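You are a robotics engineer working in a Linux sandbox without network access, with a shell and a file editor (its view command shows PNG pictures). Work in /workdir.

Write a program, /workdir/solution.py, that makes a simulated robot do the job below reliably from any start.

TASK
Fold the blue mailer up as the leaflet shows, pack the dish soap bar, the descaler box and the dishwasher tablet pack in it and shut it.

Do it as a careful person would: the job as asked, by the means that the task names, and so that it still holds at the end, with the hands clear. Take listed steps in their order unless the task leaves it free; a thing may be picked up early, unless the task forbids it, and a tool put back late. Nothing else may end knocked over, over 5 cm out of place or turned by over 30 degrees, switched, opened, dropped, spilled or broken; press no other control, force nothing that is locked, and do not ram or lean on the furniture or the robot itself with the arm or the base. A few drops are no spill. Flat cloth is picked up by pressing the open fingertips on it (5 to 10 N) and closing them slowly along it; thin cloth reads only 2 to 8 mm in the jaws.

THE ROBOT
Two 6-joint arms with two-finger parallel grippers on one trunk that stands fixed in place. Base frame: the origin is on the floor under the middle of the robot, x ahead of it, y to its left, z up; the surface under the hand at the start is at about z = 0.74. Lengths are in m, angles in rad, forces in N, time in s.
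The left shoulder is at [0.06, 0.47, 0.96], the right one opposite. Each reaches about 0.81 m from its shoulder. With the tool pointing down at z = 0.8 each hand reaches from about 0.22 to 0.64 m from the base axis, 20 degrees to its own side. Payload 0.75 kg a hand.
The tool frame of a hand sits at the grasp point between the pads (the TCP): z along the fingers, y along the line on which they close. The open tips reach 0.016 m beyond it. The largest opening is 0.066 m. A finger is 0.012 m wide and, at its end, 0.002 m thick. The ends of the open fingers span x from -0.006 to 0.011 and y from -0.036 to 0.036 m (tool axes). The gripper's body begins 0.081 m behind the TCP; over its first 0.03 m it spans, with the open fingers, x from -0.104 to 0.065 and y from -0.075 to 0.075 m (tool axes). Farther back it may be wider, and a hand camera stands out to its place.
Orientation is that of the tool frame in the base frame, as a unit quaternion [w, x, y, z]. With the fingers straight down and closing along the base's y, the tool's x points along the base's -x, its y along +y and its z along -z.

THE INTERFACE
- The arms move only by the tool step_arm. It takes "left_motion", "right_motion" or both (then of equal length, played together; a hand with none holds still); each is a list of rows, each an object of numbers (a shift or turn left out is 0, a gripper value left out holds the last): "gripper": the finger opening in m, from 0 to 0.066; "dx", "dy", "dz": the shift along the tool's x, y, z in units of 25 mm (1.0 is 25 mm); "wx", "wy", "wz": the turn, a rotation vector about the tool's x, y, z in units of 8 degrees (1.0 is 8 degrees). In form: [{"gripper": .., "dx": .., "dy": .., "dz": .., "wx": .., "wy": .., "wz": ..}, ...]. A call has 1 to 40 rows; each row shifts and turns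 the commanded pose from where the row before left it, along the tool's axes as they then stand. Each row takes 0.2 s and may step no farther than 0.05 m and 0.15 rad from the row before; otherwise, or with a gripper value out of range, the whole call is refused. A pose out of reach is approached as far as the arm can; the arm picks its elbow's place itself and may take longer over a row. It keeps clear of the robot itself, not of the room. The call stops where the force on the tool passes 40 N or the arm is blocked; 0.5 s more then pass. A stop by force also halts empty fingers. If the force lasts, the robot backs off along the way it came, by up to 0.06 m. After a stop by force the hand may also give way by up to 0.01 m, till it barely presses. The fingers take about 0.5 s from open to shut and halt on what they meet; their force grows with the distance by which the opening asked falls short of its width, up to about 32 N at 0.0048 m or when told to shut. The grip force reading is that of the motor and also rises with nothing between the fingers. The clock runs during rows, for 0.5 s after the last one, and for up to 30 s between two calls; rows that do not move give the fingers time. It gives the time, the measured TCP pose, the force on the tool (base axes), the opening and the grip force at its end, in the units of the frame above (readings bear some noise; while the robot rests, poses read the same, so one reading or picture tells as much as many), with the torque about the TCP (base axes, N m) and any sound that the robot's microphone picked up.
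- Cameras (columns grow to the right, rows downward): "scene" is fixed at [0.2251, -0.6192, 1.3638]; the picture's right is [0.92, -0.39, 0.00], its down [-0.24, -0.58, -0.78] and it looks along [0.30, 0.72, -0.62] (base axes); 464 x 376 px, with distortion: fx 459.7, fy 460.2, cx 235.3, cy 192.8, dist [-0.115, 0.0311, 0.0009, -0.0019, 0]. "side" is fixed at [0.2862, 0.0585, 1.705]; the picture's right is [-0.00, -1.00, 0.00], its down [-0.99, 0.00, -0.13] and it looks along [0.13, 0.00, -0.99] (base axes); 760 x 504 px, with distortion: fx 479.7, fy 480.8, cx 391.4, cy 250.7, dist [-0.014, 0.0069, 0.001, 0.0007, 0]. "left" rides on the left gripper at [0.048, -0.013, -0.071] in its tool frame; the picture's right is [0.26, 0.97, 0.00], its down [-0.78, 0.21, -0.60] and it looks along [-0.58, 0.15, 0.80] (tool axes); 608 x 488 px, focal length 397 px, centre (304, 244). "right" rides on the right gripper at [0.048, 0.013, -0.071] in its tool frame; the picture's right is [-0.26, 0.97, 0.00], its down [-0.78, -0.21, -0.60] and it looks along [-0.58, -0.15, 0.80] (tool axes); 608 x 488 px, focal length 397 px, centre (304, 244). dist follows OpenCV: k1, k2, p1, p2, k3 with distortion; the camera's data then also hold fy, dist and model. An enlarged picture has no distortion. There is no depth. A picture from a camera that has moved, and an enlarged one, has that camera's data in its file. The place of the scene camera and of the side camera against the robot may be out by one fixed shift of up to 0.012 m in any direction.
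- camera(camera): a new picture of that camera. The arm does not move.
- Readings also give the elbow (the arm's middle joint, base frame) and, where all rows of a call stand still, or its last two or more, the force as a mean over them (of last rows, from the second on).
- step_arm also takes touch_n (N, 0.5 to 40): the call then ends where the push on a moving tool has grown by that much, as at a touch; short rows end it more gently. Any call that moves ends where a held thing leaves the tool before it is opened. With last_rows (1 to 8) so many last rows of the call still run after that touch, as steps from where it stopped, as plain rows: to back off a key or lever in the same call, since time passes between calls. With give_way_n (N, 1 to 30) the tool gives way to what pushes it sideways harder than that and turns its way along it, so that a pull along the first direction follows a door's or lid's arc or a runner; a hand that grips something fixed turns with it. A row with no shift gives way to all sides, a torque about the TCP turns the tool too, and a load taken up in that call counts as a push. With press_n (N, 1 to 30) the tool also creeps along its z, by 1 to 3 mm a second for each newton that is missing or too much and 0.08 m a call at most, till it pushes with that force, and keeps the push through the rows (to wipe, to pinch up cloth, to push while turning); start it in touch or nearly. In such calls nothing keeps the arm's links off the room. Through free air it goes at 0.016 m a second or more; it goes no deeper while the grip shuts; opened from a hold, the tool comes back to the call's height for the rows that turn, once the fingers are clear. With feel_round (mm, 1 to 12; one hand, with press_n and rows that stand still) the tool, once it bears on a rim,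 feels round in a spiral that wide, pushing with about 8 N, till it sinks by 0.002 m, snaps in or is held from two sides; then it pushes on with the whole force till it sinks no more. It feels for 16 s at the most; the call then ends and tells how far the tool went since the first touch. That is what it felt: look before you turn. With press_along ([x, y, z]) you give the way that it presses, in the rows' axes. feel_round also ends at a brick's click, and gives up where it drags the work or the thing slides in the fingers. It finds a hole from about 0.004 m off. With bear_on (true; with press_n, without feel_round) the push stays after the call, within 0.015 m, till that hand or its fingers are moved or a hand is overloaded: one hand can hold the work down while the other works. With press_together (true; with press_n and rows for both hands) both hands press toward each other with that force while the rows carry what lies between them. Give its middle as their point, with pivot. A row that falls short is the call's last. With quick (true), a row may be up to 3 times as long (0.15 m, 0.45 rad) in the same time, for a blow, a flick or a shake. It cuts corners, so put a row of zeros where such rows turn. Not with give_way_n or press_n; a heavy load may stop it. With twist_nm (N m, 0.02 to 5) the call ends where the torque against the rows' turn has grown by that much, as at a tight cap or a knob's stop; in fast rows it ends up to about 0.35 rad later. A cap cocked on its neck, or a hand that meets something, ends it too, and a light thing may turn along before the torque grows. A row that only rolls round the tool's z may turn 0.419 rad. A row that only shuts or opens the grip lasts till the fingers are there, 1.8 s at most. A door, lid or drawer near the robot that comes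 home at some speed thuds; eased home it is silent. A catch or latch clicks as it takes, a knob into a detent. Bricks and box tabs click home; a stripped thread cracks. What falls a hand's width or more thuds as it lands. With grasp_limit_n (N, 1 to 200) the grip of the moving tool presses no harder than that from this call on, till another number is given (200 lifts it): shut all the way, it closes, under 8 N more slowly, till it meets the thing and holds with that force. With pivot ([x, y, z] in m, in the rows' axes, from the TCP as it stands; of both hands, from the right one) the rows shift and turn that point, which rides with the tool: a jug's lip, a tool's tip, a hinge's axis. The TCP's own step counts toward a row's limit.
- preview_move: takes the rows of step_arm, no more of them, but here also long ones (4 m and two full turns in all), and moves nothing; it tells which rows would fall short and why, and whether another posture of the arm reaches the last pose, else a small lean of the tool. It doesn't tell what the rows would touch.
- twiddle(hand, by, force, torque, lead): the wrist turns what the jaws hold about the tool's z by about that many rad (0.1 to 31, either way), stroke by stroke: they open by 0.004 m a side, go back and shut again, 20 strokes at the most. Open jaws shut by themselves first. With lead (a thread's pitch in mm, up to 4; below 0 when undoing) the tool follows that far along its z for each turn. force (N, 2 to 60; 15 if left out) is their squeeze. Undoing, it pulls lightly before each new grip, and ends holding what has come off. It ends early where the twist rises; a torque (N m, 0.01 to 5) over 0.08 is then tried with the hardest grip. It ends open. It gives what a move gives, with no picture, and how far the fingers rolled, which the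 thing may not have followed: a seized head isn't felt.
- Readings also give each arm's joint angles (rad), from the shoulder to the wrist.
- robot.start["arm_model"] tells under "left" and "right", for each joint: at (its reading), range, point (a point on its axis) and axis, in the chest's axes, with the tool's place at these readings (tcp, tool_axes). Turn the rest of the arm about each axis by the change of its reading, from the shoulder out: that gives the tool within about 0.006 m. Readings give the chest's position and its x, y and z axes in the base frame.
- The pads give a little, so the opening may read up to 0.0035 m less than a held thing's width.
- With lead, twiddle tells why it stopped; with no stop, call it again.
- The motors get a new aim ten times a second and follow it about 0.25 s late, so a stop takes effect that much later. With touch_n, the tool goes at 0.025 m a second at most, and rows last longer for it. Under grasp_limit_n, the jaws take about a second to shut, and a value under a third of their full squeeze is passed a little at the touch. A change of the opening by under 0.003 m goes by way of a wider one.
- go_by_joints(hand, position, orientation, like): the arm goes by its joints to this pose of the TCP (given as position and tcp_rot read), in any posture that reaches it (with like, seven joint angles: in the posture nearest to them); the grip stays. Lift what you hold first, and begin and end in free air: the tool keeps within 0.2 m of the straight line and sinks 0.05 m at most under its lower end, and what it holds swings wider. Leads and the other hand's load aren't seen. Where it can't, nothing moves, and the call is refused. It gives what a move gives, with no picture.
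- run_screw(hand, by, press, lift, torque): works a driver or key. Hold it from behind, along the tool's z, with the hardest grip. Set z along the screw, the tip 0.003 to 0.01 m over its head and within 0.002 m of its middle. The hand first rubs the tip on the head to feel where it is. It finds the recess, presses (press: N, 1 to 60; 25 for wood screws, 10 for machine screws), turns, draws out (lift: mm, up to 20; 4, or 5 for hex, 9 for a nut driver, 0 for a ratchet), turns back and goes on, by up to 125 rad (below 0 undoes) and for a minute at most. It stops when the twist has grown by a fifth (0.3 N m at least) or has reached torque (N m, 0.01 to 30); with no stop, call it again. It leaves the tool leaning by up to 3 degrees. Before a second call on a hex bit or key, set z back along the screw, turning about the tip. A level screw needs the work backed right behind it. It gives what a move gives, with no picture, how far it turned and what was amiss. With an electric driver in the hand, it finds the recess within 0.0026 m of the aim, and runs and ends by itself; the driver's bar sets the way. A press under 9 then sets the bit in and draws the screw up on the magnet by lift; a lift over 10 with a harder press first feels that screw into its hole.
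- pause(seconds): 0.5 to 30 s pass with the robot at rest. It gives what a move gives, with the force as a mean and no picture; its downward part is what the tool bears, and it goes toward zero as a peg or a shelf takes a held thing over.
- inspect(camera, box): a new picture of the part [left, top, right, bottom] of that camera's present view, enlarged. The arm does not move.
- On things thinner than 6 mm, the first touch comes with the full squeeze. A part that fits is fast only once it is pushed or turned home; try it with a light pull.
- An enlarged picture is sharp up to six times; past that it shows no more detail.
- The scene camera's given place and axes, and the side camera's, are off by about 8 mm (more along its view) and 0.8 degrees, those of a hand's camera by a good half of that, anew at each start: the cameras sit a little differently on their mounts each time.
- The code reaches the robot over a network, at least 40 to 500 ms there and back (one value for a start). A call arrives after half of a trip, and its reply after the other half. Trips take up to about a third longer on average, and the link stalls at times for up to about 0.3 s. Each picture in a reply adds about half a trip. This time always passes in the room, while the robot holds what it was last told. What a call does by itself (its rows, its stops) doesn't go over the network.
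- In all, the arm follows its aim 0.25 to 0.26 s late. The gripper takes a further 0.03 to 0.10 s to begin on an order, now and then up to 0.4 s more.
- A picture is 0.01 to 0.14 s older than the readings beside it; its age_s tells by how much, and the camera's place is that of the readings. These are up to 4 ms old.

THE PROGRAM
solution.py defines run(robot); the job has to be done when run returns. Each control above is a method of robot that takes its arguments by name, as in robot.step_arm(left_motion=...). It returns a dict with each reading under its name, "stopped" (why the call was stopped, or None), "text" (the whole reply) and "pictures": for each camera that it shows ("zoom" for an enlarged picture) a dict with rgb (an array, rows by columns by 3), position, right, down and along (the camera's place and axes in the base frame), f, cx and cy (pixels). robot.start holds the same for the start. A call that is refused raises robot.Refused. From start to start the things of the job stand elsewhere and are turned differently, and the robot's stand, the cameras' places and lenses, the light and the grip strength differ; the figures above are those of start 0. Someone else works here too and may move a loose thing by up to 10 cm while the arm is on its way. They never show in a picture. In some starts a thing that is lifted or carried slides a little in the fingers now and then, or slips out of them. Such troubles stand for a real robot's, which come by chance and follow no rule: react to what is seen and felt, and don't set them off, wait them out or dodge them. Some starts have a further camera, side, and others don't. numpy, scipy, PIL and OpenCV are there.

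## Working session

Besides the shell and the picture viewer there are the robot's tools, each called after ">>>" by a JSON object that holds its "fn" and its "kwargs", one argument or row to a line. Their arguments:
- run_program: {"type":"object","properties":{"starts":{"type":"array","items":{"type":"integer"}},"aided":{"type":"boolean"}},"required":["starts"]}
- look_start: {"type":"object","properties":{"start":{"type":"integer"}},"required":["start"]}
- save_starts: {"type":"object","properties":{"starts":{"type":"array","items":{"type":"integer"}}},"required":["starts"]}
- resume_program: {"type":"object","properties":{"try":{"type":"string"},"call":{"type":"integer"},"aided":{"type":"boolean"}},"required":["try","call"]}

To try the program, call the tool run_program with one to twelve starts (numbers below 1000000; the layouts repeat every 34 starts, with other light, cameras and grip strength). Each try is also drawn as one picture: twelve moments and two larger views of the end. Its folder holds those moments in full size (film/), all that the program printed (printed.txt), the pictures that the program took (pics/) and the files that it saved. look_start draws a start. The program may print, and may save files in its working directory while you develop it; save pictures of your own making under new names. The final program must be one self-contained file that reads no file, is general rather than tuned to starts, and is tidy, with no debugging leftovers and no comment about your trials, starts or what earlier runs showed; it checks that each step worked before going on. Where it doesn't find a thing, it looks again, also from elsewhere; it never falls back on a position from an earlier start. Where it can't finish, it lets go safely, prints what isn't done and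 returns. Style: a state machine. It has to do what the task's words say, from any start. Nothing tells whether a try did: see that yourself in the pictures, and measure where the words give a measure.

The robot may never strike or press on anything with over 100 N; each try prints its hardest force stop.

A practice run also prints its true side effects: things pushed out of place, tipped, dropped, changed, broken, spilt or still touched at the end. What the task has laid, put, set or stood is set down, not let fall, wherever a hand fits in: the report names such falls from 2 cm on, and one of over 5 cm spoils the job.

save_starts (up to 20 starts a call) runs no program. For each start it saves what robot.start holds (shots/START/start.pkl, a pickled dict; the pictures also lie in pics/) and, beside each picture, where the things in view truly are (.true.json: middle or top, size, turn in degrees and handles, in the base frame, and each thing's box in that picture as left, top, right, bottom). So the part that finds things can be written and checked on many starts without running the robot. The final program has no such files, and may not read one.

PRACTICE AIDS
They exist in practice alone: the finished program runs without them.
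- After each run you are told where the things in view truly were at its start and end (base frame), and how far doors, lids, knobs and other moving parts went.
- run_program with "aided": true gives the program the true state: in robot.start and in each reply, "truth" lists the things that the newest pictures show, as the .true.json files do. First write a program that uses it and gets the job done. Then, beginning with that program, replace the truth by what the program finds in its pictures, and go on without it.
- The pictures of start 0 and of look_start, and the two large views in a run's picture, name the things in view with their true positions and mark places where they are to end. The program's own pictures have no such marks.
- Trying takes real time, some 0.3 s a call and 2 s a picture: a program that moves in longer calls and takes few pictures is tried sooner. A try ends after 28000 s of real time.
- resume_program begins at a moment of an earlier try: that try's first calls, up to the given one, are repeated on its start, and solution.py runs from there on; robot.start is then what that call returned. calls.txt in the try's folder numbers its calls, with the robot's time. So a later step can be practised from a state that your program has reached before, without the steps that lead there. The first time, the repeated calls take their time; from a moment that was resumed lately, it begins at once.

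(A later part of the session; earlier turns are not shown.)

```bash
cd /workdir/dev/final; cat 40_view.py 50_calibration.py 55_items.py 60_room.py
```

```text
# ---------------------------------------------------------------- pictures

def camera_pose(picture):
    axes = Rotation.from_matrix(np.stack([picture["right"], picture["down"], picture["along"]], 1)).as_matrix()
    return pose(axes, in_mm(picture["position"]))


def sample(image, pixels):
    flat = np.float32(pixels).reshape(len(pixels), -1, 2)
    return cv2.remap(image, flat[..., 0], flat[..., 1], cv2.INTER_LINEAR, borderValue=0).reshape(pixels.shape[:-1])


class View:
    """A picture with its camera, and its pixels sorted by colour against that of the table's wood."""

    def __init__(self, picture, source, joints=None):
        self.source, self.joints = source, joints
        self.pose = self.given_pose = camera_pose(picture)
        self.focal, self.centre = picture["f"], np.array([picture["cx"], picture["cy"]]) - 0.5
        rgb = picture["rgb"]
        if picture.get("dist") is not None:
            def matrix(fy):
                return np.array([[self.focal, 0, self.centre[0]], [0, fy, self.centre[1]], [0, 0, 1]])
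            rgb = cv2.undistort(rgb, matrix(picture.get("fy", self.focal)), np.array(picture["dist"], float), None,
                                matrix(self.focal))
        self.size = np.array(rgb.shape[1::-1])
        red, green, blue = cv2.split(cv2.GaussianBlur(np.float32(rgb), (0, 0), 0.7) + 8)
        self.contrast = blue - red
        blueness, greenness, light = np.log(blue / red), np.log(green / red), (red + green + blue) / 3
        warm = (blueness < -0.12) & (greenness > -0.4) & (red > 70)
        middle, _ = self.project(grid(np.arange(300, 540, 3), np.arange(-310, 230, 3), [0]).reshape(-1, 3))
        u, v = np.int32(middle[self.contains(middle)]).T
        if warm[v, u].sum() > 100:
            wood = v[warm[v, u]], u[warm[v, u]]
        else:
            wood = blueness <= np.percentile(blueness, 15)
        self.blueness, greenness = blueness - np.median(blueness[wood]), greenness - np.median(greenness[wood])
        self.tint = greenness - 0.3 * self.blueness
        self.light = light / np.median(light[wood])
        self.neutral = 0.9 * np.clip(-np.median(blueness[wood]), 0.33, 0.65)
        self.blue = np.float32((self.blueness > self.neutral + 0.28) & (greenness > 0.25))
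        self.wood = np.float32((self.blueness < 0.5 * self.neutral) & (np.abs(self.tint) < 0.05) & (self.light > 0.3))
        self.ground = np.float32((self.blueness < 0.25) & (self.light > 0.25)
                                 | (self.blueness < self.neutral + 0.15) & (self.light > 0.85))

    @property
    def eye(self):
        return self.pose[:3, 3]

    def project(self, points):
        local = (points - self.eye) @ self.pose[:3, :3]
        depth = np.maximum(local[..., 2], 1.0)
        return local[..., :2] / depth[..., None] * self.focal + self.centre, depth

    def rays(self, pixels):
        return np.c_[(pixels - self.centre) / self.focal, np.ones(len(pixels))] @ self.pose[:3, :3].T

    def contains(self, pixels, margin=3):
        return ((pixels > margin) & (pixels < self.size - 1 - margin)).all(-1)

    def seen_at(self, image, points):
        return sample(image, self.project(points)[0])


def best_match(evidence, centre, span, height, shapes, cell, ring):
    """The place at which a flat shape ({yaw: outlines}) best fits the evidence.

    The evidence is a function of points: +1 on the thing, -1 beside it. Gives the pose, and how well the thing and a
    ring round it agree.
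    """
    size = max(np.linalg.norm(outline, axis=1).max() for outlines in shapes.values() for outline in outlines)
    radius = int((size + ring) / cell) + 1
    xs, ys = (c + cell * np.arange(-radius - s // cell, radius + s // cell + 1) for c, s in zip(centre, span))
    seen = np.float32(evidence(grid(xs, ys, [height])[:, :, 0]))
    best = (-np.inf, None, 0, 0)
    for yaw, outlines in shapes.items():
        inside = np.zeros((2 * radius + 1,) * 2, np.uint8)
        for outline in outlines:
            cv2.fillPoly(inside, [np.int32((outline[:, ::-1] / cell + radius) * 16)], 1, shift=4)
        around = cv2.dilate(inside, cv2.getStructuringElement(cv2.MORPH_ELLIPSE, (2 * int(ring / cell) + 1,) * 2)) - inside
        scores = cv2.matchTemplate(seen, np.float32(inside / inside.sum() - 0.6 * around / around.sum()), cv2.TM_CCORR)
        i, j = np.unravel_index(scores.argmax(), scores.shape)
        if scores[i, j] > best[0]:
            patch = seen[i:i + 2 * radius + 1, j:j + 2 * radius + 1]
            best = (scores[i, j], on_table(xs[i + radius], ys[j + radius], yaw), patch[inside > 0].mean(),
                    -patch[around > 0].mean())
    return best[1:]


def turned(outlines, yaws):
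    return {yaw: [outline @ turn(Z, yaw)[:2, :2].T for outline in outlines] for yaw in yaws}


def card_evidence(views):
    def evidence(points):
        votes = np.array([view.seen_at(view.blue - view.wood, points) for view in views])
        return votes.sum(0) / np.maximum(np.abs(votes).sum(0), 1)
    return evidence


def match_edges(view, mailer, reach):
    """Pair the card's edges that should show with the nearest change from blue to ground, within reach mm.

    Gives the points, their panels, the direction in space in which each was measured, and by how many mm it is off.
    """
    T = mailer.poses()[EDGE_PANEL]
    face = T[:, :3, 2] * np.sign(((view.eye - T[:, :3, 3]) * T[:, :3, 2]).sum(1))[:, None]
    points = np.einsum("nij,nj->ni", T[:, :3, :2], EDGE_POINT) + T[:, :3, 3] + face * CARD / 2
    outward = np.einsum("nij,nj->ni", T[:, :3, :2], EDGE_NORMAL)
    pixels, depth = view.project(points)
    sight = (points - view.eye) / np.linalg.norm(points - view.eye, axis=1)[:, None]
    across = np.cross(sight, np.cross(outward, face))
    across *= np.sign((across * outward).sum(1))[:, None] / (np.linalg.norm(across, axis=1)[:, None] + 1e-9)
    normal = (across @ view.pose[:3, :2])
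    mm_per_pixel = depth / view.focal * np.linalg.norm(normal, axis=1)
    normal /= np.linalg.norm(normal, axis=1)[:, None] + 1e-9
    use = np.flatnonzero(view.contains(pixels) & (depth > 40) & ((sight * face).sum(1) < -0.15))
    shows = np.abs(mailer.first_hit(view.eye, points[use] - 1.5 * outward[use] - view.eye) - 1) * depth[use] < 1.5
    free = np.isinf(mailer.first_hit(view.eye, points[use] + 3.5 * across[use] - view.eye))
    cut_shows = EDGE_IS_CUT[use] & (-(sight * outward).sum(1) * CARD / mm_per_pixel > 3)[use]
    use = use[shows & (free | cut_shows)]
    if len(use) == 0:
        return points[use], EDGE_PANEL[use], across[use], np.zeros(0)
    span = np.clip(reach / np.median(mm_per_pixel[use]), 3, 70)
    offsets, width = np.linspace(-span, span, 49), max(1.0, span / 24)

    def profile(image, lead):
        return sample(image, pixels[use, None] + (offsets + lead * width)[:, None] * normal[use, None])

    step = profile(view.contrast, -1) - profile(view.contrast, 1)
    peak = step >= ndimage.maximum_filter1d(step, 2 * int(2.5 * width * 24 / span) + 1, axis=1)
    beyond = np.maximum(profile(view.ground, 2.5), profile(view.ground, 5))
    valid = peak & (step > 10) & (profile(view.blue, -2.5) > 0.5) & (beyond > 0.5)
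    valid[:, [0, -1]] = False
    nearest = np.where(valid, np.abs(offsets), np.inf).argmin(1)
    found = valid.any(1)
    use = use[found]
    return points[use], EDGE_PANEL[use], across[use], offsets[nearest[found]] * mm_per_pixel[use]


def robust_weights(misses, reach):
    return 1 / (1 + (misses / max(reach / 4, 0.5)) ** 2)


# ---------------------------------------------------------------- calibration on the flat blank

def find_blank(views):
    """The flat blank's pose, to within the error of the cameras."""
    frame, inside, _ = best_match(card_evidence(views), (390, 0), (220, 320), CARD, turned(OUTLINES, range(-90, 91, 4)), 5, 25)
    return frame if inside > 0.45 else None


def sight_blank(view, frame):
    """The camera's pose against the flat blank and how sharply that is known, or None if too little of it shows."""
    x, y, yaw = place_of(frame)
    shapes = turned(OUTLINES, yaw + np.arange(-10, 11, 2))
    seeming, inside, _ = best_match(card_evidence([view]), (x, y), (48, 48), CARD, shapes, 3, 20)
    if inside < 0.1:
        return None
    blank, given = Mailer(seeming), view.pose
    prior = np.diag(1 / np.r_[[10] * 3, [0.06] * 3] ** 2)
    for reach in (14, 10, 7, 5, 3, 2, 1.5, 1.5):
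        points, _, across, misses = match_edges(view, blank, reach)
        J = -np.hstack([across, np.cross(points - view.eye, across)])
        weighted = J.T * robust_weights(misses, reach)
        information = weighted @ J
        step = np.linalg.solve(information + prior, weighted @ misses - prior @ difference(given, view.pose))
        view.pose = displaced(view.pose, step)
    relative, view.pose = inverse(seeming) @ view.pose, given
    if (np.abs(misses) < 1).sum() < 50 or np.median(np.abs(misses)) > 0.6:
        return None
    spread = np.linalg.inv(information + prior / 100) + np.diag(np.r_[[0.35] * 3, [0.0014] * 3] ** 2)
    return relative, np.linalg.cholesky(np.linalg.inv(spread)).T


def calibrate(arms, views, frame):
    """Fit the arms' errors, the cameras' places and the blank's pose to all sightings of the blank.

    Sets the arms and the views; gives the blank's pose and how many sightings of each camera agree with it.
    """
    sightings = [(view, *sighting) for view in views if (sighting := sight_blank(view, frame))]
    by_name = {arm.name: arm for arm in arms.values()}
    given = {name: arm.given_camera for name, arm in by_name.items()}
    given |= {view.source: view.given_pose for view in views if view.joints is None}
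    hand, fixed = [5] * 3 + [0.006] * 3, [6] * 3 + [0.01] * 3
    spread = np.r_[[40, 40, 10], np.tile([0.017, 0.005, 0.005, 0.045, 0.03, 0.05, 6, 2.5, 1, 0.005, 0.006, 1e-6], 2),
                   hand, hand, fixed * (len(given) - 2)]
    upright = {name: arm.posture(pose(axes_from(-Z, -X), [350, 0, 100])) + arm.offsets for name, arm in by_name.items()}

    def unpack(values):
        values = values * spread
        errors = {name: (row[:6], shift(*arm.points[1]) @ displaced(np.eye(4), row[6:]) @ shift(*-arm.points[1]))
                  for (name, arm), row in zip(by_name.items(), values[3:27].reshape(2, 12))}
        cameras = {name: displaced(T, step) for (name, T), step in zip(given.items(), values[27:].reshape(-1, 6))}
        return on_table(*(place_of(frame) + values[:3])), errors, cameras

    def tool(name, joints, errors):
        offsets, base = errors[name]
        return base @ by_name[name].chain(joints + offsets)[0]

    def eye(view, errors, cameras):
        return cameras[view.source] if view.joints is None else tool(view.source, view.joints, errors) @ cameras[view.source]

    def residuals(values):
        blank, errors, cameras = unpack(values)
        seen = [sharpness @ difference(blank @ relative, eye(view, errors, cameras)) for view, relative, sharpness in sightings]
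        misread = [(tool(name, q, errors) - by_name[name].chain(q)[0])[:3, 3] / 3.5 for name, q in upright.items()]
        return np.concatenate(seen + misread + [values])

    values = np.zeros(len(spread))
    for _ in range(3):
        now, step = residuals(values), 0 * values
        J = np.array([residuals(values + nudge) - now for nudge in 0.01 * np.eye(len(values))]).T / 0.01
        for scale in (100, 30, 15, 8, 5, 4, 4):
            misfits = np.linalg.norm((now + J @ step)[:6 * len(sightings)].reshape(-1, 6), axis=1)
            weighted = J.T * np.r_[np.repeat(1 / (1 + (misfits / scale) ** 2), 6), np.ones(len(now) - 6 * len(misfits))]
            step = -np.linalg.solve(weighted @ J, weighted @ now)
        values = values + step
    blank, errors, cameras = unpack(values)
    for name, arm in by_name.items():
        (arm.offsets, arm.base), arm.camera = errors[name], cameras[name]
    for view in views:
        view.pose = eye(view, errors, cameras)
    agreeing = [view.source for (view, _, _), misfit in zip(sightings, misfits) if misfit < 7]
    return blank, {name: agreeing.count(name) for name in given}
# ---------------------------------------------------------------- the things to pack

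class Item:
    """A thing to pack: its size and colour, its place in the mailer, and where it was last seen."""

    def __init__(self, name, size, colour, berth):
        self.name, self.size, self.colour, self.berth = name, np.array(size, float), colour, np.array(berth, float)
        self.frame, self.packed = None, False

    def corners(self):
        return grid([-0.5, 0.5], [-0.5, 0.5], [0, 1]).reshape(-1, 3) * self.size

    def points(self, frame=None):
        length, width, height = self.size
        return apply(self.frame if frame is None else frame,
                     block((-length / 2, length / 2), (-width / 2, width / 2), (0, height), 8))

    def evidence(self, view):
        """+1 for a pixel of its colour, +0.2 for one that may be glare on it, -1 for a pixel of something else."""
        colours = {"yellow": (view.tint > 0.06) & (view.blueness < 0.25) & (view.light > 0.5),
                   "red": (view.tint < -0.09) & (view.light > 0.25),
                   "white": (np.abs(view.blueness / view.neutral - 1.1) < 0.55) & (view.light > 0.5)}
        own, glare = colours.pop(self.colour), colours.pop("white", False) & (view.light > 1.05)
        other = np.any([view.wood, view.blue, *colours.values()], axis=0)
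        return np.float32(np.select([own, glare, other], [1, 0.2, -1]))

    def search(self, views, room, centre, span):
        """Find the top face in several pictures at once; gives its pose, or None."""
        def evidence(points):
            votes = np.array([view.seen_at(self.evidence(view), points) for view in views])
            weights = (votes != 0) + 1.5 * (votes > 0.9)
            return (weights * votes).sum(0) / np.maximum(weights.sum(0), 1) * room.on_table(points)

        shapes = turned([self.corners()[[0, 2, 6, 4], :2]], range(0, 180, 6))
        frame, inside, around = best_match(evidence, centre, span, self.size[2], shapes, 3, 21)
        self.scores = inside, around  # DEV
        return frame if inside > 0.3 and around > 0.3 else None

    def sight(self, view, near):
        """Fit the outline of the whole thing to one close picture; gives its pose, or None."""
        image, height = self.evidence(view), self.size[2]
        x, y, yaw = place_of(near)
        for span, yaws, cell in ((24, range(-30, 31, 5), 2), (4, np.arange(-4, 4.1, 1), 0.5)):
            shapes = {}
            for angle in yaw + np.array(yaws):
                rays = apply(on_table(x, y, angle), self.corners()) - view.eye
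                level = view.eye + rays * ((height - view.eye[2]) / rays[:, 2:])
                shapes[angle] = [cv2.convexHull(np.float32(level[:, :2] - [x, y]))[:, 0]]
            frame, inside, around = best_match(lambda points: view.seen_at(image, points), (x, y), (span, span), height,
                                               shapes, cell, 10)
            x, y, yaw = place_of(frame)
        self.scores = inside, around  # DEV
        return frame if inside > 0.45 and around > 0.55 else None


def things_to_pack():
    return [Item("descaler box", (68, 40, 17), "red", (4, 24, CARD)),
            Item("dishwasher tablet pack", (74, 42, 17), "white", (4, -23, CARD)),
            Item("dish soap bar", (72, 46, 18), "yellow", (4, 0, CARD + 17))]


# ---------------------------------------------------------------- the room

class Room:
    """The table's edges, and a map of what stands round the work place: the robot's stand, the rack, the leaflet."""

    CELL = 5
    XS, YS, ZS = np.arange(100, 801, CELL), np.arange(-560, 561, CELL), np.arange(0, 301, CELL)
    CELLS = grid(XS, YS, [0])[:, :, 0]
    STAND_EDGE, STAND_HEIGHT, RACK_HEIGHT, LEAFLET_SLOPE = 175, 80, 120, 2

    def __init__(self):
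        self.front, self.right = self.XS[0], self.YS[0]
        self.set_heights(np.zeros(self.CELLS.shape[:2]))

    def find_edges(self, views, blank):
        """The table ends at a straight line beyond which all is greyer than the wood."""
        def step(points, outward):
            total = 0
            for view in views:
                beyond = points + 5 * outward
                greyer = view.seen_at(view.blueness, beyond) - view.seen_at(view.blueness, points - 5 * outward)
                floor = (view.seen_at(view.light, beyond) > 0.3) & (view.seen_at(view.blue, beyond) == 0)
                total += view.seen_at(view.wood, points - 5 * outward) * floor * np.clip(greyer - 0.04, 0, 0.15)
            return total

        x, y = blank[:2, 3]
        self.front = self.XS[(step(self.CELLS, -X).sum(1) * (self.XS < x - 40)).argmax()]
        self.right = self.YS[(step(self.CELLS, -Y).sum(0) * (self.YS < y - 150)).argmax()]

    def on_table(self, points, margin=0):
        return (points[..., 0] > self.front + margin) & (points[..., 1] > self.right + margin)

    def find_obstacles(self, views, loose):
        """Whatever hides the wood and is not one of the loose things (given as points) is in the way."""
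        wood = sum(view.seen_at(view.wood, self.CELLS) for view in views)
        other = sum(view.seen_at((1 - view.wood) * (view.light > 0.6), self.CELLS) for view in views)
        taken = cKDTree(loose[:, :2]).query(self.CELLS[..., :2])[0] < 14
        blocked = self.on_table(self.CELLS, 10) & ~taken & (wood < np.maximum(other, 0.5))
        blocked = ndimage.binary_opening(blocked, np.ones((5, 5)), border_value=1)
        beside = blocked & (np.abs(self.CELLS[..., 0] - 400) < 80) & (self.CELLS[..., 1] > 180)
        self.rack = self.CELLS[beside, 1].min(initial=self.YS[-1])
        heights = self.LEAFLET_SLOPE * self.CELL * np.cumsum(blocked, axis=0) * blocked
        self.set_heights(np.where(self.YS > self.rack - 15, self.RACK_HEIGHT * blocked, heights))

    def set_heights(self, heights):
        self.heights = heights
        solid = self.ZS < np.where(self.XS[:, None] <= self.STAND_EDGE, self.STAND_HEIGHT, heights)[..., None]
        self.distance = np.int16(self.CELL * (ndimage.distance_transform_edt(~solid) - ndimage.distance_transform_edt(solid)))

    def leaflet_foot(self, right, left):
        """How far ahead the table is free between two values of y."""
        ahead = (self.heights > 0) & (self.CELLS[..., 0] > 480) & (right < self.YS) & (self.YS < left)
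        return self.CELLS[ahead, 0].min(initial=self.XS[-1])

    def clearance(self, points):
        cells = np.rint((points - [self.XS[0], self.YS[0], 0]) / self.CELL).astype(int)
        cells = np.clip(cells, 0, np.array(self.distance.shape) - 1)
        return self.distance[tuple(cells.T)].min() - self.CELL / 2
```

```bash
cd /workdir/dev/final; cat 70_body.py 75_poses.py 80_worker.py
```

```text
# ---------------------------------------------------------------- moving and looking

class Body:
    """Both arms and the cameras."""

    def __init__(self, robot):
        self.robot = robot
        self.arms = {side: Arm(robot.start, side) for side in SIDES}
        self.fixed = {name: View(picture, name) for name, picture in robot.start["pictures"].items()
                      if name not in SIDES.values()}
        self.fixed_poses = {name: view.pose for name, view in self.fixed.items()}
        self.clicked = False

    def call(self, control, **arguments):
        try:
            return self.take(getattr(self.robot, control)(**arguments))
        except self.robot.Refused as refusal:
            for arm in self.arms.values():
                arm.forget_orders()
            raise Trouble(f"{control} was refused: {refusal}") from None

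    def take(self, reply):
        for arm in self.arms.values():
            arm.read(reply)
        self.clicked |= "click" in str(reply.get("heard"))
        return reply

    def pause(self, seconds):
        self.call("pause", seconds=seconds)

    def play(self, paths, grips=None, loads=None, gradual=False, pace=30, swing=0.11, resumed=False, **options):
        """Run joint paths ({side: path}) together, changing grips (at once or gradually) and loads on the way."""
        paths = {side: self.arms[side].subdivided(path, pace, swing) for side, path in paths.items()}
        loads = {side: np.array((loads or {}).get(side, arm.load), float) for side, arm in self.arms.items()}
        count = max(max(len(path), int(np.linalg.norm(loads[side] - self.arms[side].load) / 5) + 1)
                    for side, path in paths.items())
        motions = {}
        for side, path in paths.items():
            arm = self.arms[side]
            rows = motions[arm.name + "_motion"] = arm.rows(path + [path[-1]] * (count - len(path)), loads[side])
            if side in (grips or {}):
                end = grips[side]
                for row, opening in zip(rows, np.linspace(arm.grip, end, len(path) + 1)[1:] if gradual else [end]):
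                    if opening == end or min(abs(opening - arm.grip), abs(opening - end)) > 3.2:
                        arm.grip, row["gripper"] = opening, float(opening) / 1000
        for first in range(0, count, 40):
            reply = self.call("step_arm", **{name: rows[first:first + 40] for name, rows in motions.items()}, **options)
            if reply["stopped"]:
                rest = {}
                for side, arm in self.arms.items():
                    path = paths.get(side, [arm.goal])
                    rest[side] = path[int(np.argmin([np.linalg.norm(q - arm.joints) for q in path])):]
                    arm.forget_orders()
                if resumed or "held thing" not in reply["stopped"]:
                    raise Trouble(f"a move was stopped: {reply['stopped']}")
                return self.play(rest, grips, loads, gradual, pace, swing, True, **options)

    def move(self, targets, pace=20, **how):
        """Move tools ({side: poses}) in straight lines through the poses."""
        paths = {}
        for side, poses in targets.items():
            arm = self.arms[side]
            paths[side] = arm.trace([T for A, B in zip([arm.aim] + poses, poses) for T in line(A, B, pace)])
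        self.play(paths, **how)

    def settle(self, side, times=1):
        """Bring a free hand nearer to its aim."""
        arm = self.arms[side]
        for _ in range(times):
            if np.linalg.norm(difference(arm.pose, arm.aim)[:3]) > 1:
                error = arm.goal - arm.joints
                arm.learn()
                arm.drift = np.where(np.abs(error) > 0.001, np.sign(error), 0)
                self.play({side: [arm.goal]})

    def anchor(self, side):
        """Give a free arm its aim afresh, so that the rows that follow start from a known order."""
        arm = self.arms[side]
        T = arm.chain(arm.order)[0]
        x, y, z, w = Rotation.from_matrix(T[:3, :3]).as_quat().tolist()
        self.call("go_by_joints", hand=arm.name, position=(T[:3, 3] / 1000 + TABLE_TOP).tolist(),
                  orientation=[w, x, y, z], like=np.insert(arm.order, 2, 0).tolist())
        arm.anchored = True

    def hand_view(self, side):
        arm = self.arms[side]
        view = View(self.robot.camera(camera=arm.name)["pictures"][arm.name], arm.name, arm.joints)
        view.pose = arm.pose @ arm.camera
        return view

    def fixed_view(self, name, around=None, radius=0):
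        """A picture of a fixed camera: all of it, or enlarged round a point."""
        if around is None:
            view = View(self.robot.camera(camera=name)["pictures"][name], name)
        else:
            whole = self.fixed[name]
            middle, depth = whole.project(np.asarray(around, float))
            half = np.minimum(whole.size / whole.size[1] * radius * whole.focal / depth, whole.size / 2)
            middle = np.clip(middle, half, whole.size - half)
            box = np.int32(np.r_[middle - half, middle + half]).tolist()
            view = View(self.robot.inspect(camera=name, box=box)["pictures"]["zoom"], name)
        view.pose = self.fixed_poses[name]
        return view


# ---------------------------------------------------------------- poses of a hand, in the mailer's frame

def fingertips(point, direction, across, offset=0):
    """The tool pose that puts the shut fingertips, or the tip of one open finger at an offset, at a point."""
    axes = axes_from(direction, np.asarray(across, float))
    return pose(axes, point - axes @ (FINGERTIP + offset * Y))


def from_side(side, point, dip, housing=BACK, veer=0, roll=0, offset=0):
    """A hand that points inward and down; a positive offset names its lower finger, a negative one the upper."""
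    direction = [sin(veer) * cos(dip), -side * cos(veer) * cos(dip), -sin(dip)]
    axes = axes_from(direction, -housing * np.array([cos(veer), side * sin(veer), 0]))
    return fingertips(point, direction, axes @ [cos(roll), side * sin(roll), 0], side * housing * offset)


def pressing(side, x, out, z, lean):
    """An open hand that leans outward, with both fingertips on a level face."""
    return fingertips([x, side * out, z + 5 * sin(lean)], [0, -side * sin(lean), -cos(lean)], side * Y)


def behind_wall(end, angle, radius, gap, y):
    """A point outside an end wall that stands at an angle."""
    return np.array([end * (HALF_DEPTH + radius * cos(angle) + gap * sin(angle)), y,
                     CARD / 2 + radius * sin(angle) - gap * cos(angle)])


def on_front_wall(side, angle):
    """A pinch on the front wall from above and from the side."""
    up = np.array([-cos(angle), 0, sin(angle)])
    radius, out = (32, 42) if side == LEFT else (45, 33)
    return fingertips(behind_wall(FRONT, angle, radius, 0, side * out), -cos(42) * up - side * sin(42) * Y, side * Y)


def behind_ear(side, end, angle):
    """A shut hand just outside an ear that is folded by an angle."""
    wall = 85 if end == BACK else 87
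    inward = np.array([-end * sin(wall), 0, cos(wall)])
    root = behind_wall(end, wall, np.interp(angle, [0, 90], [11, 28]) if end == BACK else 24, 0, side * EAR_CREASE)
    point = root + (32 * cos(angle) + 4 * sin(angle)) * side * Y + (32 * sin(angle) - 4 * cos(angle)) * inward
    dip, veer, roll = (31, -12, 20) if end == BACK else (35, 8, 0)
    return from_side(side, point, np.interp(angle, [0, 90], [38, dip]), BACK, np.interp(angle, [-30, 70], [veer, 10]), roll)


def on_flap(outer, top, inner, radius):
    """How far out and up a point on the outside of the inner wall lies, with the side flap's creases at these angles."""
    angle = outer + top + inner
    return np.array([HALF_WIDTH + WALL * cos(outer) + WALL_TOP * cos(outer + top) + radius * cos(angle) + 2 * sin(angle),
                     CARD / 2 + WALL * sin(outer) + WALL_TOP * sin(outer + top) + radius * sin(angle) - 2 * cos(angle)])


def at_flap(side, place, dip, offset, x=-6):
    """A hand that works on a side flap, with a fingertip at place (out, up); it leans away from the lid."""
    point = np.array([x, side * place[0], place[1]])
    T = from_side(side, point, dip, FRONT, offset=offset)
    return turn(T[:3, 1], 13, point) @ T


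def over_item(frame, back=0):
    """A grasp across a thing from above, or a pose back from it; the hand leans away from the lid."""
    return frame @ fingertips([0, 0, 4.5], [sin(14), 0, -cos(14)], X) @ shift(z=-back)


def on_tuck(side, tuck=0, back=89):
    """A pinch on the tuck flap from the side, with the lid upright."""
    grip = fingertips([TUCK_CREASE + 28, side * 36, 0], [-cos(76), -side * sin(76), 0], [sin(76), -side * cos(76), 0])
    return panel_poses({"back": back, "tuck": tuck})["tuck"] @ grip


def behind_wing(side, angle):
    """A shut hand just outside a wing of the upright lid."""
    touch = np.clip(angle / 15, 0, 1)
    point = [46.6 - 38 * sin(angle) + (6 - 9 * touch) * cos(angle),
             side * (WING_CREASE + 38 * cos(angle) + (3 - 4 * touch) * sin(angle)), 114]
    return from_side(side, point, 15, FRONT, np.interp(angle, [0, 120], [-10, 16]), 10)


def astride(x, z, opening, pitch=0, y=-8, lean=16):
    """The right hand from above, open along x, with its rear fingertip at x and z."""
    direction = turn(Y, -pitch)[:3, :3] @ [0, sin(lean), -cos(lean)]
    middle = np.array([x, y, z]) - opening / 2 * np.array([cos(pitch), 0, sin(pitch)]) - 5 * sin(lean) * direction
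    return fingertips(middle, direction, -Y)


def astride_tuck(slope, tuck, radius, pitch, back=85, opening=43):
    """The front fingertip on the tuck flap and the rear one on the lid, which has come down by slope from upright."""
    T = panel_poses({"back": back, "lid": slope + 90 - back, "tuck": tuck})["tuck"]
    x, _, z = apply(T, [TUCK_CREASE + radius, 0, -CARD / 2])
    return astride(x + opening * cos(pitch), z + opening * sin(pitch), opening, pitch)


def on_lid(lid, back, opening=OPEN, pitch=0, radius=58):
    x, _, z = apply(panel_poses({"back": back, "lid": lid})["lid"], [HALF_DEPTH + WALL + radius, 0, -CARD / 2])
    return astride(x, z, opening, pitch)


def viewpoint(arm, direction, housing, target, distance):
    """A pose whose camera sees target from a distance, clear of the fingers; directions are (ahead, inward, up)."""
    mirror = np.array([1, -arm.side, 1])
    axes = axes_from(mirror * direction, -mirror * housing)
    eye = target - distance * axes @ arm.camera[:3, :3] @ unit([0, -0.15, 1])
    return pose(axes, eye - axes @ arm.camera[:3, 3])


# ---------------------------------------------------------------- working on the mailer

class Worker:
    """Moves the hands round the mailer without touching anything, holds it, and keeps track of it."""

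    CLEARANCE = 18
    SURVEY = [((0, 0.3, -1), (1, 0.7, 0), (440, 10), 380), ((0, 0.25, -1), (1, 0, 0), (560, 100), 380),
              ((0, 0, -1), (1, 0, 0), (510, 280), 380), ((0, 0.35, -1), (0, -1, 0), (350, 290), 330),
              ((-0.4, 0, -1), (1, 0, 0), (340, 280), 330), ((0, 0.6, -1), (0.3, 1, 0), (350, 40), 380)]
    LOOKS = [[((-0.3, 1, -0.55), (1, 0, 0), (25, 40, 50), 260), ((-0.3, 1, -1), (1, 0, 0), (25, 40, 50), 280)],
             [((0, 0.45, -1), (1, 0.3, 0), (0, 60, 20), 270), ((0, 0.7, -1), (1, 0, 0), (0, 60, 20), 300)]]

    def __init__(self, robot):
        self.body = Body(robot)
        self.arms = self.body.arms
        self.room, self.mailer, self.items = Room(), None, things_to_pack()
        self.holds = {LEFT: None, RIGHT: None}
        self.doubts = {}

    def surroundings(self, side, without=None):
        points = [self.arms[-side].shape(self.arms[-side].joints)]
        points += [item.points() for item in self.items if item.frame is not None and item is not without]
        return cKDTree(np.vstack(points + ([self.mailer.points()] if self.mailer else [])))

    def clearance(self, side, q, grip, surroundings):
        points = self.arms[side].shape(q, grip)
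        return min(self.room.clearance(points), points[:, 2].min(), surroundings.query(points, distance_upper_bound=60)[0].min())

    def is_free(self, side, T, grip, margin, without=None):
        q = self.arms[side].posture(T)
        return q is not None and q[4] > 0.25 and self.clearance(side, q, grip, self.surroundings(side, without)) > margin

    def rest_pose(self, side):
        return pose(axes_from(np.array([0, -0.2 * side, -1]), -X), [370, side * 330, 270])

    def route(self, side, target, grip):
        """The shortest joint path to target that keeps clear of everything."""
        arm, around = self.arms[side], self.surroundings(side)

        def near(T):
            poses = shift(z=60) @ T, T @ shift(z=-70), shift(y=80 * side, z=30) @ T, shift(z=130) @ T
            return [[]] + [[q] for q in map(arm.posture, poses) if q is not None]

        ends = [arm.goal, arm.posture(target)]
        if ends[1] is None:
            raise Trouble(f"the {arm.name} arm cannot reach {np.round(target[:3, 3])}")
        slack = [(arm.pose_at(q)[:3, 3], min(self.clearance(side, q, g, around) for g in grips))
                 for q, grips in zip(ends, ([arm.grip, grip], [grip]))]
        legs = {}

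        def margin(a, b):
            key = a.tobytes(), b.tobytes()
            if key not in legs:
                margins = []
                for q in np.linspace(a, b, int(np.abs((b - a) * [5, 5, 4, 2, 2, 1]).max() / 0.2) + 3)[1:]:
                    place = arm.pose_at(q)[:3, 3]
                    wanted = min([self.CLEARANCE] + [room - 3 + 0.2 * np.linalg.norm(place - at) for at, room in slack])
                    margins.append(self.clearance(side, q, grip, around) - wanted)
                legs[key] = min(margins)
            return legs[key]

        routes = [[ends[0], *away, *middle, *toward, ends[1]] for away, middle, toward
                  in itertools.product(near(arm.aim), ([], [arm.posture(self.rest_pose(side))]), near(target))]
        routes.sort(key=lambda path: np.abs(np.diff(path, axis=0) * [3, 3, 3, 1, 1, 1]).max(1).sum() + 0.1 * len(path))
        for tolerance in (0, 5, 10):
            for path in routes:
                if all(margin(a, b) >= -tolerance for a, b in zip(path, path[1:])):
                    return path[1:]
        raise Trouble(f"the {arm.name} hand has no free way to {np.round(target[:3, 3])}")

    def travel(self, side, target, grip):
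        arm = self.arms[side]
        self.body.play({side: self.route(side, target, grip)}, {side: grip})
        if not arm.anchored and not self.holds[-side]:
            self.body.anchor(side)
        arm.learn()

    def reach(self, side, T, grip):
        self.travel(side, self.mailer.frame @ T, grip)

    def go(self, side, poses, grip=None, load=None, **how):
        """Move a hand in straight lines through poses in the mailer's frame."""
        frame = self.mailer.frame
        self.body.move({side: [frame @ T for T in poses]}, grips={} if grip is None else {side: grip},
                       loads={} if load is None else {side: frame[:3, :3] @ load}, **how)

    def aim(self, side):
        return inverse(self.mailer.frame) @ self.arms[side].aim

    def press(self, side, name, T, force, grip=OPEN):
        """Hold the mailer down with the fingertips."""
        self.release(side)
        self.reach(side, shift(z=35) @ T, grip)
        self.go(side, [shift(z=7) @ T])
        self.body.settle(side)
        self.holds[side] = name
        self.go(side, [T], pace=3)
        self.go(side, [T], load=-force * Z)

    def pinch(self, side, name, T, approach, force):
        """Take hold of a panel and bear down on it."""
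        self.release(side)
        self.reach(side, approach @ T, 50)
        self.go(side, [T])
        self.body.settle(side)
        self.holds[side] = name
        self.go(side, [T, T], grip=0)
        if not 1 < self.arms[side].opening < 5:
            raise Trouble(f"the {SIDES[side]} hand did not get hold of the {name}")
        self.go(side, [T], load=-force * Z)

    def withdraw(self, side, grip):
        arm = self.arms[side]
        self.body.move({side: [arm.aim] * 2}, grips={side: grip}, loads={side: np.zeros(3)})
        self.holds[side] = None
        self.body.move({side: [shift(*35 * (Z - arm.aim[:3, 2])) @ arm.aim]})

    def release(self, side):
        if self.holds[side]:
            self.withdraw(side, max(self.arms[side].grip, 50))

    def survey_views(self, distance=1.0):
        """Pictures of the whole table from high up, by both hands and by the fixed cameras."""
        views = []
        for direction, housing, (x, y), reach in self.SURVEY:
            for side, arm in self.arms.items():
                T = viewpoint(arm, direction, housing, np.array([x, side * y, 0]), reach * distance)
                if self.is_free(side, T, OPEN, self.CLEARANCE):
                    self.travel(side, T, OPEN)
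                    views.append(self.body.hand_view(side))
        for side in SIDES:
            self.travel(side, self.rest_pose(side), OPEN)
        return views + [self.body.fixed_view(name) for name in self.body.fixed]

    def look(self, side, choices):
        """A picture from the first of some viewpoints that the hand can take, in a list; else an empty list."""
        for direction, housing, (x, out, z), distance in choices:
            target = apply(self.mailer.frame, [x, side * out, z])
            T = viewpoint(self.arms[side], direction, housing, target, distance)
            if self.is_free(side, T, OPEN, self.CLEARANCE):
                self.travel(side, T, OPEN)
                return [self.body.hand_view(side)]
        return []

    def fixed_views(self, radius=190):
        return [self.body.fixed_view(name, apply(self.mailer.frame, [20, 0, 50]), radius) for name in self.body.fixed]

    def expect(self, angles, doubt=30):
        """Note the angles that the next moves should leave, and how far from them the creases may be."""
        self.mailer = self.mailer.changed(**angles)
        self.doubts |= dict.fromkeys(angles, doubt)

    def measure(self, *lookers):
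        """Look at the mailer, with these free hands too, and bring its pose and its angles up to date."""
        views = [view for side in lookers for choices in self.LOOKS for view in self.look(side, choices)]
        views += [self.body.hand_view(side) for side, arm in self.arms.items() if side not in lookers and arm.grip > 30]
        self.mailer = self.track(views + self.fixed_views())
        self.doubts = {}
        return self.mailer.angles

    def track(self, views):
        return self.mailer
```

```bash
cd /workdir/dev/final; sed -n 1,270p 90_job.py
```

```text
# ---------------------------------------------------------------- the job

class Job(Worker):
    """A state machine. Each state does one step and tells whether it saw it done; if not, the step is tried again."""

    TRIES = 4
    CALIBRATION = [((0, 0.2, -1), (1, 0, 0), (70, 40, 0), 260), ((0, 0.2, -1), (1, 0, 0), (0, 130, 0), 190),
                   ((-0.3, 0.1, -1), (1, 1, 0), (90, 80, 0), 220), ((0, 0.35, -1), (0, 1, 0), (30, 40, 0), 280),
                   ((0, 0, -1), (0, 1, 0), (100, 80, 0), 210), ((0.25, 0.15, -1), (-1, 0, 0), (20, 100, 0), 210),
                   ((0, 1, -2), (-1, 1, 0), (0, 90, 0), 270), ((0, 1, -1.2), (-1, 0, -0.3), (20, 70, 0), 270),
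                   ((-0.3, 1, -0.7), (-1, 0, -1), (10, 80, 0), 270), ((0, 1, -0.4), (-1, 0, -1), (10, 70, 0), 280),
                   ((0, 1, -0.75), (0, 0, -1), (30, 110, 0), 260), ((0, 1, -0.5), (1, 0, -1), (60, 80, 0), 250),
                   ((0, 1, -0.65), (1, 0, 0), (10, 60, 0), 290), ((0, 1, -1), (1, 0, 0), (50, 40, 0), 260)]
    STATES = {
        "survey the table": ("survey",),
        "make room": ("make_room",),
        "lay the blank straight": ("place_blank",),
        "calibrate": ("calibrate",),
        "lift the front wall": ("lift_wall", FRONT),
        "lift the back wall": ("lift_wall", BACK),
        "stand the back wall up": ("stand_back_wall",),
        "stand the front wall up": ("stand_front_wall",),
        "fold the right ears in": ("fold_ears", RIGHT),
        "raise the right wall": ("raise_side", RIGHT),
        "lock the right wall": ("lock_side", RIGHT),
        "fold the left ears in": ("fold_ears", LEFT),
        "raise the left wall": ("raise_side", LEFT),
        "lock the left wall": ("lock_side", LEFT),
        "pack the descaler box": ("pack", 0),
        "pack the tablet pack": ("pack", 1),
        "pack the soap bar": ("pack", 2),
        "fold the left wing": ("fold_wing", LEFT),
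        "fold the right wing": ("fold_wing", RIGHT),
        "shut the lid": ("shut",)}
    NEXT = dict(zip(STATES, [*STATES, "done"][1:]))

    def __init__(self, robot):
        super().__init__(robot)
        self.state, self.tries = "survey the table", 0

    def run(self):
        while self.state != "done":
            if self.step(self.state):
                self.state, self.tries = self.NEXT[self.state], 0
            else:
                self.tries += 1
                if self.tries == self.TRIES:
                    return self.give_up()

    def step(self, state):
        method, *arguments = self.STATES[state]
        try:
            return getattr(self, method)(*arguments)
        except Trouble as trouble:
            print(f"{state}: {trouble}")
            self.recover()
            return False

    def recover(self):
        try:
            for side in SIDES:
                self.withdraw(side, OPEN)
            if self.mailer:
                self.measure(RIGHT)
        except Trouble as trouble:
            print(f"while letting go: {trouble}")

    def give_up(self):
        self.recover()
        states = list(self.STATES)
        print("Not done:", ", ".join(states[states.index(self.state):]))

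    # ------------------------------------------------------------ getting ready

    def survey(self):
        views = self.survey_views(1 - 0.08 * self.tries)
        frame = find_blank(views)
        if frame is None:
            return False
        frame = self.calibrate_on(views, frame, 1)
        if frame is None:
            return False
        self.room.find_edges(views, frame)
        for item in self.items:
            item.frame = item.search(views, self.room, (470, 10), (260, 430))
        if any(item.frame is None for item in self.items):
            return False
        self.mailer = Mailer(frame)
        self.room.find_obstacles(views, np.vstack([self.mailer.points()] + [item.points() for item in self.items]))
        return True

    def calibrate_on(self, views, frame, least):
        frame, agreeing = calibrate(self.arms, views, frame)
        self.body.fixed_poses |= {view.source: view.pose for view in views if view.joints is None and agreeing[view.source]}
        self.agreeing = agreeing  # DEV
        return frame if min(agreeing[name] for name in SIDES.values()) >= least else None

    def first_place(self):
        """Where the end walls are raised: the hand needs room behind the lid."""
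        y = min(0, self.room.rack - 300)
        return on_table(max(min(self.room.leaflet_foot(y - 230, y + 100) - 265, 375), self.room.front + 100, 300), y)

    def second_place(self):
        """Where the rest is done: the hands need room at the sides and in front."""
        return on_table(np.clip(self.first_place()[0, 3], 365, 390), min(20, self.room.rack - 320))

    def work_area(self):
        """The part of the table that the blank and the prying hand pass over."""
        first = self.first_place()
        frames = line(self.mailer.frame, first, 10, 0.04) + line(first, self.second_place(), 10)
        prying = apply(first, grid(np.arange(-95, 96, 10), np.arange(-250, -100, 10), [0]).reshape(-1, 3))
        return cKDTree(np.vstack([apply(frame, CARD_POINTS[::3]) for frame in frames] + [prying])[:, :2])

    def make_room(self):
        area = self.work_area()
        for item in self.items:
            if area.query(item.points()[:, :2])[0].min() < 12:
                side = self.pick_up(item)
                self.set_down(side, item, self.free_place(side, item, area), 50)
                self.travel(side, self.rest_pose(side), OPEN)
        return True

    def place_blank(self):
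        goal = self.first_place()
        if is_near(self.mailer.frame, goal, 12, 3):
            return True
        side = LEFT if goal[1, 3] + self.mailer.frame[1, 3] > 40 else RIGHT
        self.press(side, "blank", pressing(side, 20, 50, CARD, 22), 8)
        self.slide(side, goal)
        self.release(side)
        self.doubts = {"pose": 15}
        self.measure(side)
        self.travel(side, self.rest_pose(side), OPEN)
        return is_near(self.mailer.frame, goal, 12, 3)

    def slide(self, side, goal, lift=0):
        """Take the mailer to another place on the table with the hand that holds it."""
        grip = self.aim(side)
        self.body.move({side: [shift(z=lift) @ frame @ grip for frame in line(self.mailer.frame, goal, 10, 0.04)]})
        self.mailer = self.mailer.changed(goal)

    def calibrate(self):
        views = self.fixed_views(260)
        for side in SIDES:
            for choice in self.CALIBRATION:
                views += self.look(side, [choice])
            self.travel(side, self.rest_pose(side), OPEN)
        frame = self.calibrate_on(views + self.fixed_views(260), self.mailer.frame, 6)
        if frame is not None:
            self.mailer = Mailer(frame)
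        return frame is not None

    # ------------------------------------------------------------ the end walls

    def hold_down(self, name, T, force, grip=OPEN):
        if self.holds[LEFT] != name:
            self.press(LEFT, name, T, force, grip)
            self.measure(RIGHT)

    def lift_wall(self, end):
        """Pry up the wall's right ear, slide a finger in under the wall and heave it up."""
        def finger(out, z, x=72):
            return from_side(RIGHT, [end * x, -out, z], 33, offset=OPEN / 2)

        def under_wall(angle, out):
            return finger(out, 0.5 + 50 * sin(angle), HALF_DEPTH + 50 * cos(angle) + 4 * sin(angle))

        name, peak, rest = ENDS[end], *((62, 29) if end == BACK else (80, 49))
        self.hold_down("base", pressing(LEFT, 6, 5, CARD, 28), 19, 52)
        self.reach(RIGHT, finger(EAR_END + 16, 45), OPEN)
        self.go(RIGHT, [finger(EAR_END + 8, 8)])
        self.body.settle(RIGHT, 2)
        self.go(RIGHT, [finger(EAR_END + 6, 4), finger(EAR_END + 4, 1)], pace=3)
        self.go(RIGHT, [finger(EAR_END + 4, 1)], load=-3 * Z)
        self.go(RIGHT, [finger(EAR_END, 1)] * 2, load=7 * Y - 3 * Z)
        crease = -apply(inverse(self.mailer.frame) @ self.arms[RIGHT].pose, FINGERTIP - OPEN / 2 * Y)[1] - 41
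        self.go(RIGHT, [finger(crease + 41 * cos(a), 0.8 + 41 * sin(a)) for a in np.linspace(7.6, 38, 5)], load=[0, 3.3, -1.6])
        self.go(RIGHT, [finger(EAR_END + 5, 20), finger(EAR_END + 12, 10), finger(EAR_END + 9, 5)], load=0 * Z)
        self.go(RIGHT, [finger(EAR_END - 12, 5)], pace=5)
        self.expect({name: rest, f"right {name} ear": 8})
        self.go(RIGHT, [under_wall(4, 101), under_wall(3, 86)], pace=7, load=2 * Y)
        self.go(RIGHT, [under_wall(2, 80), under_wall(2, 76), under_wall(2, 75)], load=5 * Y)
        self.go(RIGHT, [under_wall(4, 75), under_wall(6, 74)], load=3 * (Y + Z))
        self.go(RIGHT, [under_wall(a, 74) for a in range(10, peak + 1, 10)], load=[-3 * end * sin(peak), 0, 3 * cos(peak)])
        self.body.pause(3)
        self.go(RIGHT, [under_wall(a, 74) for a in np.arange(peak - 10, peak / 2 - 15, -10)], load=0 * Z)
        self.go(RIGHT, [under_wall(peak / 2 - 14, 150)])
        return self.measure(RIGHT)[name] > 0.65 * rest

    def overbend(self, on_wall, peak):
        """Press an end wall far past upright, so that it springs back to upright."""
        self.go(RIGHT, [on_wall(138)], load=-4 * Z)
        self.go(RIGHT, [on_wall(a) for a in np.linspace(141, peak, 6)], load=-(19 + 3 * self.tries) * Z)
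        self.body.pause(3)
        self.go(RIGHT, [on_wall(peak - 11)], load=0 * Z)

    def stand_back_wall(self):
        def behind_lid(angle, radius=155, out=52, dip=None):
            point = behind_wall(BACK, angle, radius, np.interp(angle, [20, 90, 150], [14, 9, 5]), -out)
            return from_side(RIGHT, point, dip or np.interp(angle, [15, 50, 100, 150], [35, 18, 18, 28]))

        def on_wall(angle):
            return behind_lid(angle, 53, 35, np.interp(angle, [134, 155], [42, 66]))

        self.hold_down("left flap", pressing(LEFT, 0, 138, CARD, 38), 20)
        start = max(self.mailer.angles["back"] - 13, 14)
        self.reach(RIGHT, behind_lid(start + 10, out=165), 0)
        self.go(RIGHT, [behind_lid(start, out=160), behind_lid(start)])
        self.expect({"back": 130, "lid": 5})
        self.go(RIGHT, [behind_lid(a) for a in [*np.arange(start + 10, 126, 10), 130]], pace=30)
        self.measure()
        self.go(RIGHT, [behind_lid(130 + 4 * s, 155 - 102 * s, 52 - 17 * s, 24 + 18 * s) for s in np.linspace(0, 1, 9)[1:]])
        self.expect({"back": 88, "lid": 3, "left back ear": -22, "right back ear": -22})
        self.overbend(on_wall, 157 + 2 * self.tries)
        self.go(RIGHT, [on_wall(a) for a in (135, 120, 110, 100, 90)]
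                + [behind_lid(80, 56, 40, 42), behind_lid(55, 66, 45, 42), behind_lid(55, 66, 160, 42)])
        return self.measure(RIGHT)["back"] > 82

    def stand_front_wall(self):
        def on_wall(angle):
            lean = np.interp(angle, [50, 150], [2, 24])
            return fingertips(behind_wall(FRONT, angle, 54, 2 + 4 * sin(angle), 22), [sin(lean), 0, -cos(lean)], X)

        self.hold_down("left flap", pressing(LEFT, 0, 138, CARD, 38), 20)
        start = self.mailer.angles["front"] - 24
        self.reach(RIGHT, shift(z=80) @ on_wall(start), 0)
        self.go(RIGHT, [on_wall(start)])
        self.expect({"front": 88, "left front ear": -22, "right front ear": -22})
        self.go(RIGHT, [on_wall(a) for a in np.linspace(start + 10, 135, 11)], load=2 * X)
        self.overbend(on_wall, 153 + 2 * self.tries)
        self.go(RIGHT, [on_wall(a) for a in range(135, 60, -10)] + [shift(z=70) @ on_wall(65)], pace=30)
        return self.measure(RIGHT)["front"] > 82

    # ------------------------------------------------------------ the side walls

    def hold_front_wall(self, side):
        if self.holds[side] == "front wall":
            return
        self.release(side)
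        self.release(-side)
        self.measure(side)
        self.pinch(side, "front wall", on_front_wall(side, np.clip(self.mailer.angles["front"], 85, 90)),
                   shift(-3, 32 * side, 60), 12)
        self.measure(-side)
        if not is_near(self.mailer.frame, self.second_place(), 15, 3.5):
            self.travel(-side, self.rest_pose(-side), OPEN)
            grip = self.aim(side)
            self.go(side, [shift(z=4) @ grip], load=0 * Z)
            self.slide(side, self.second_place())
            self.go(side, [grip], load=-12 * Z)
            self.measure(-side)

    def fold_ears(self, side):
        self.hold_front_wall(-side)
        ears = {end: f"{SIDES[side]} {ENDS[end]} ear" for end in (FRONT, BACK)}
        for end, name in ears.items():
            if self.mailer.angles[name] < 55:
                start = behind_ear(side, end, -45)
                self.reach(side, shift(26 * end, 55 * side, 30) @ start, 0)
                self.go(side, [shift(26 * end, 20 * side) @ start, shift(24 * end) @ start, start])
                self.expect({name: 78}, 50)
                self.go(side, [behind_ear(side, end, a) for a in np.linspace(-35, 142, 14)])
                self.body.pause(1)
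                self.go(side, [behind_ear(side, end, a) for a in np.linspace(127, 60, 7)]
                        + [shift(0, 60 * side, 30) @ behind_ear(side, end, 60)])
        angles = self.measure(side)
        return min(angles[name] for name in ears.values()) > 55

    def raise_side(self, side):
        """Tilt the mailer, bring a finger under the side flap, and fold the flap up and over."""
```

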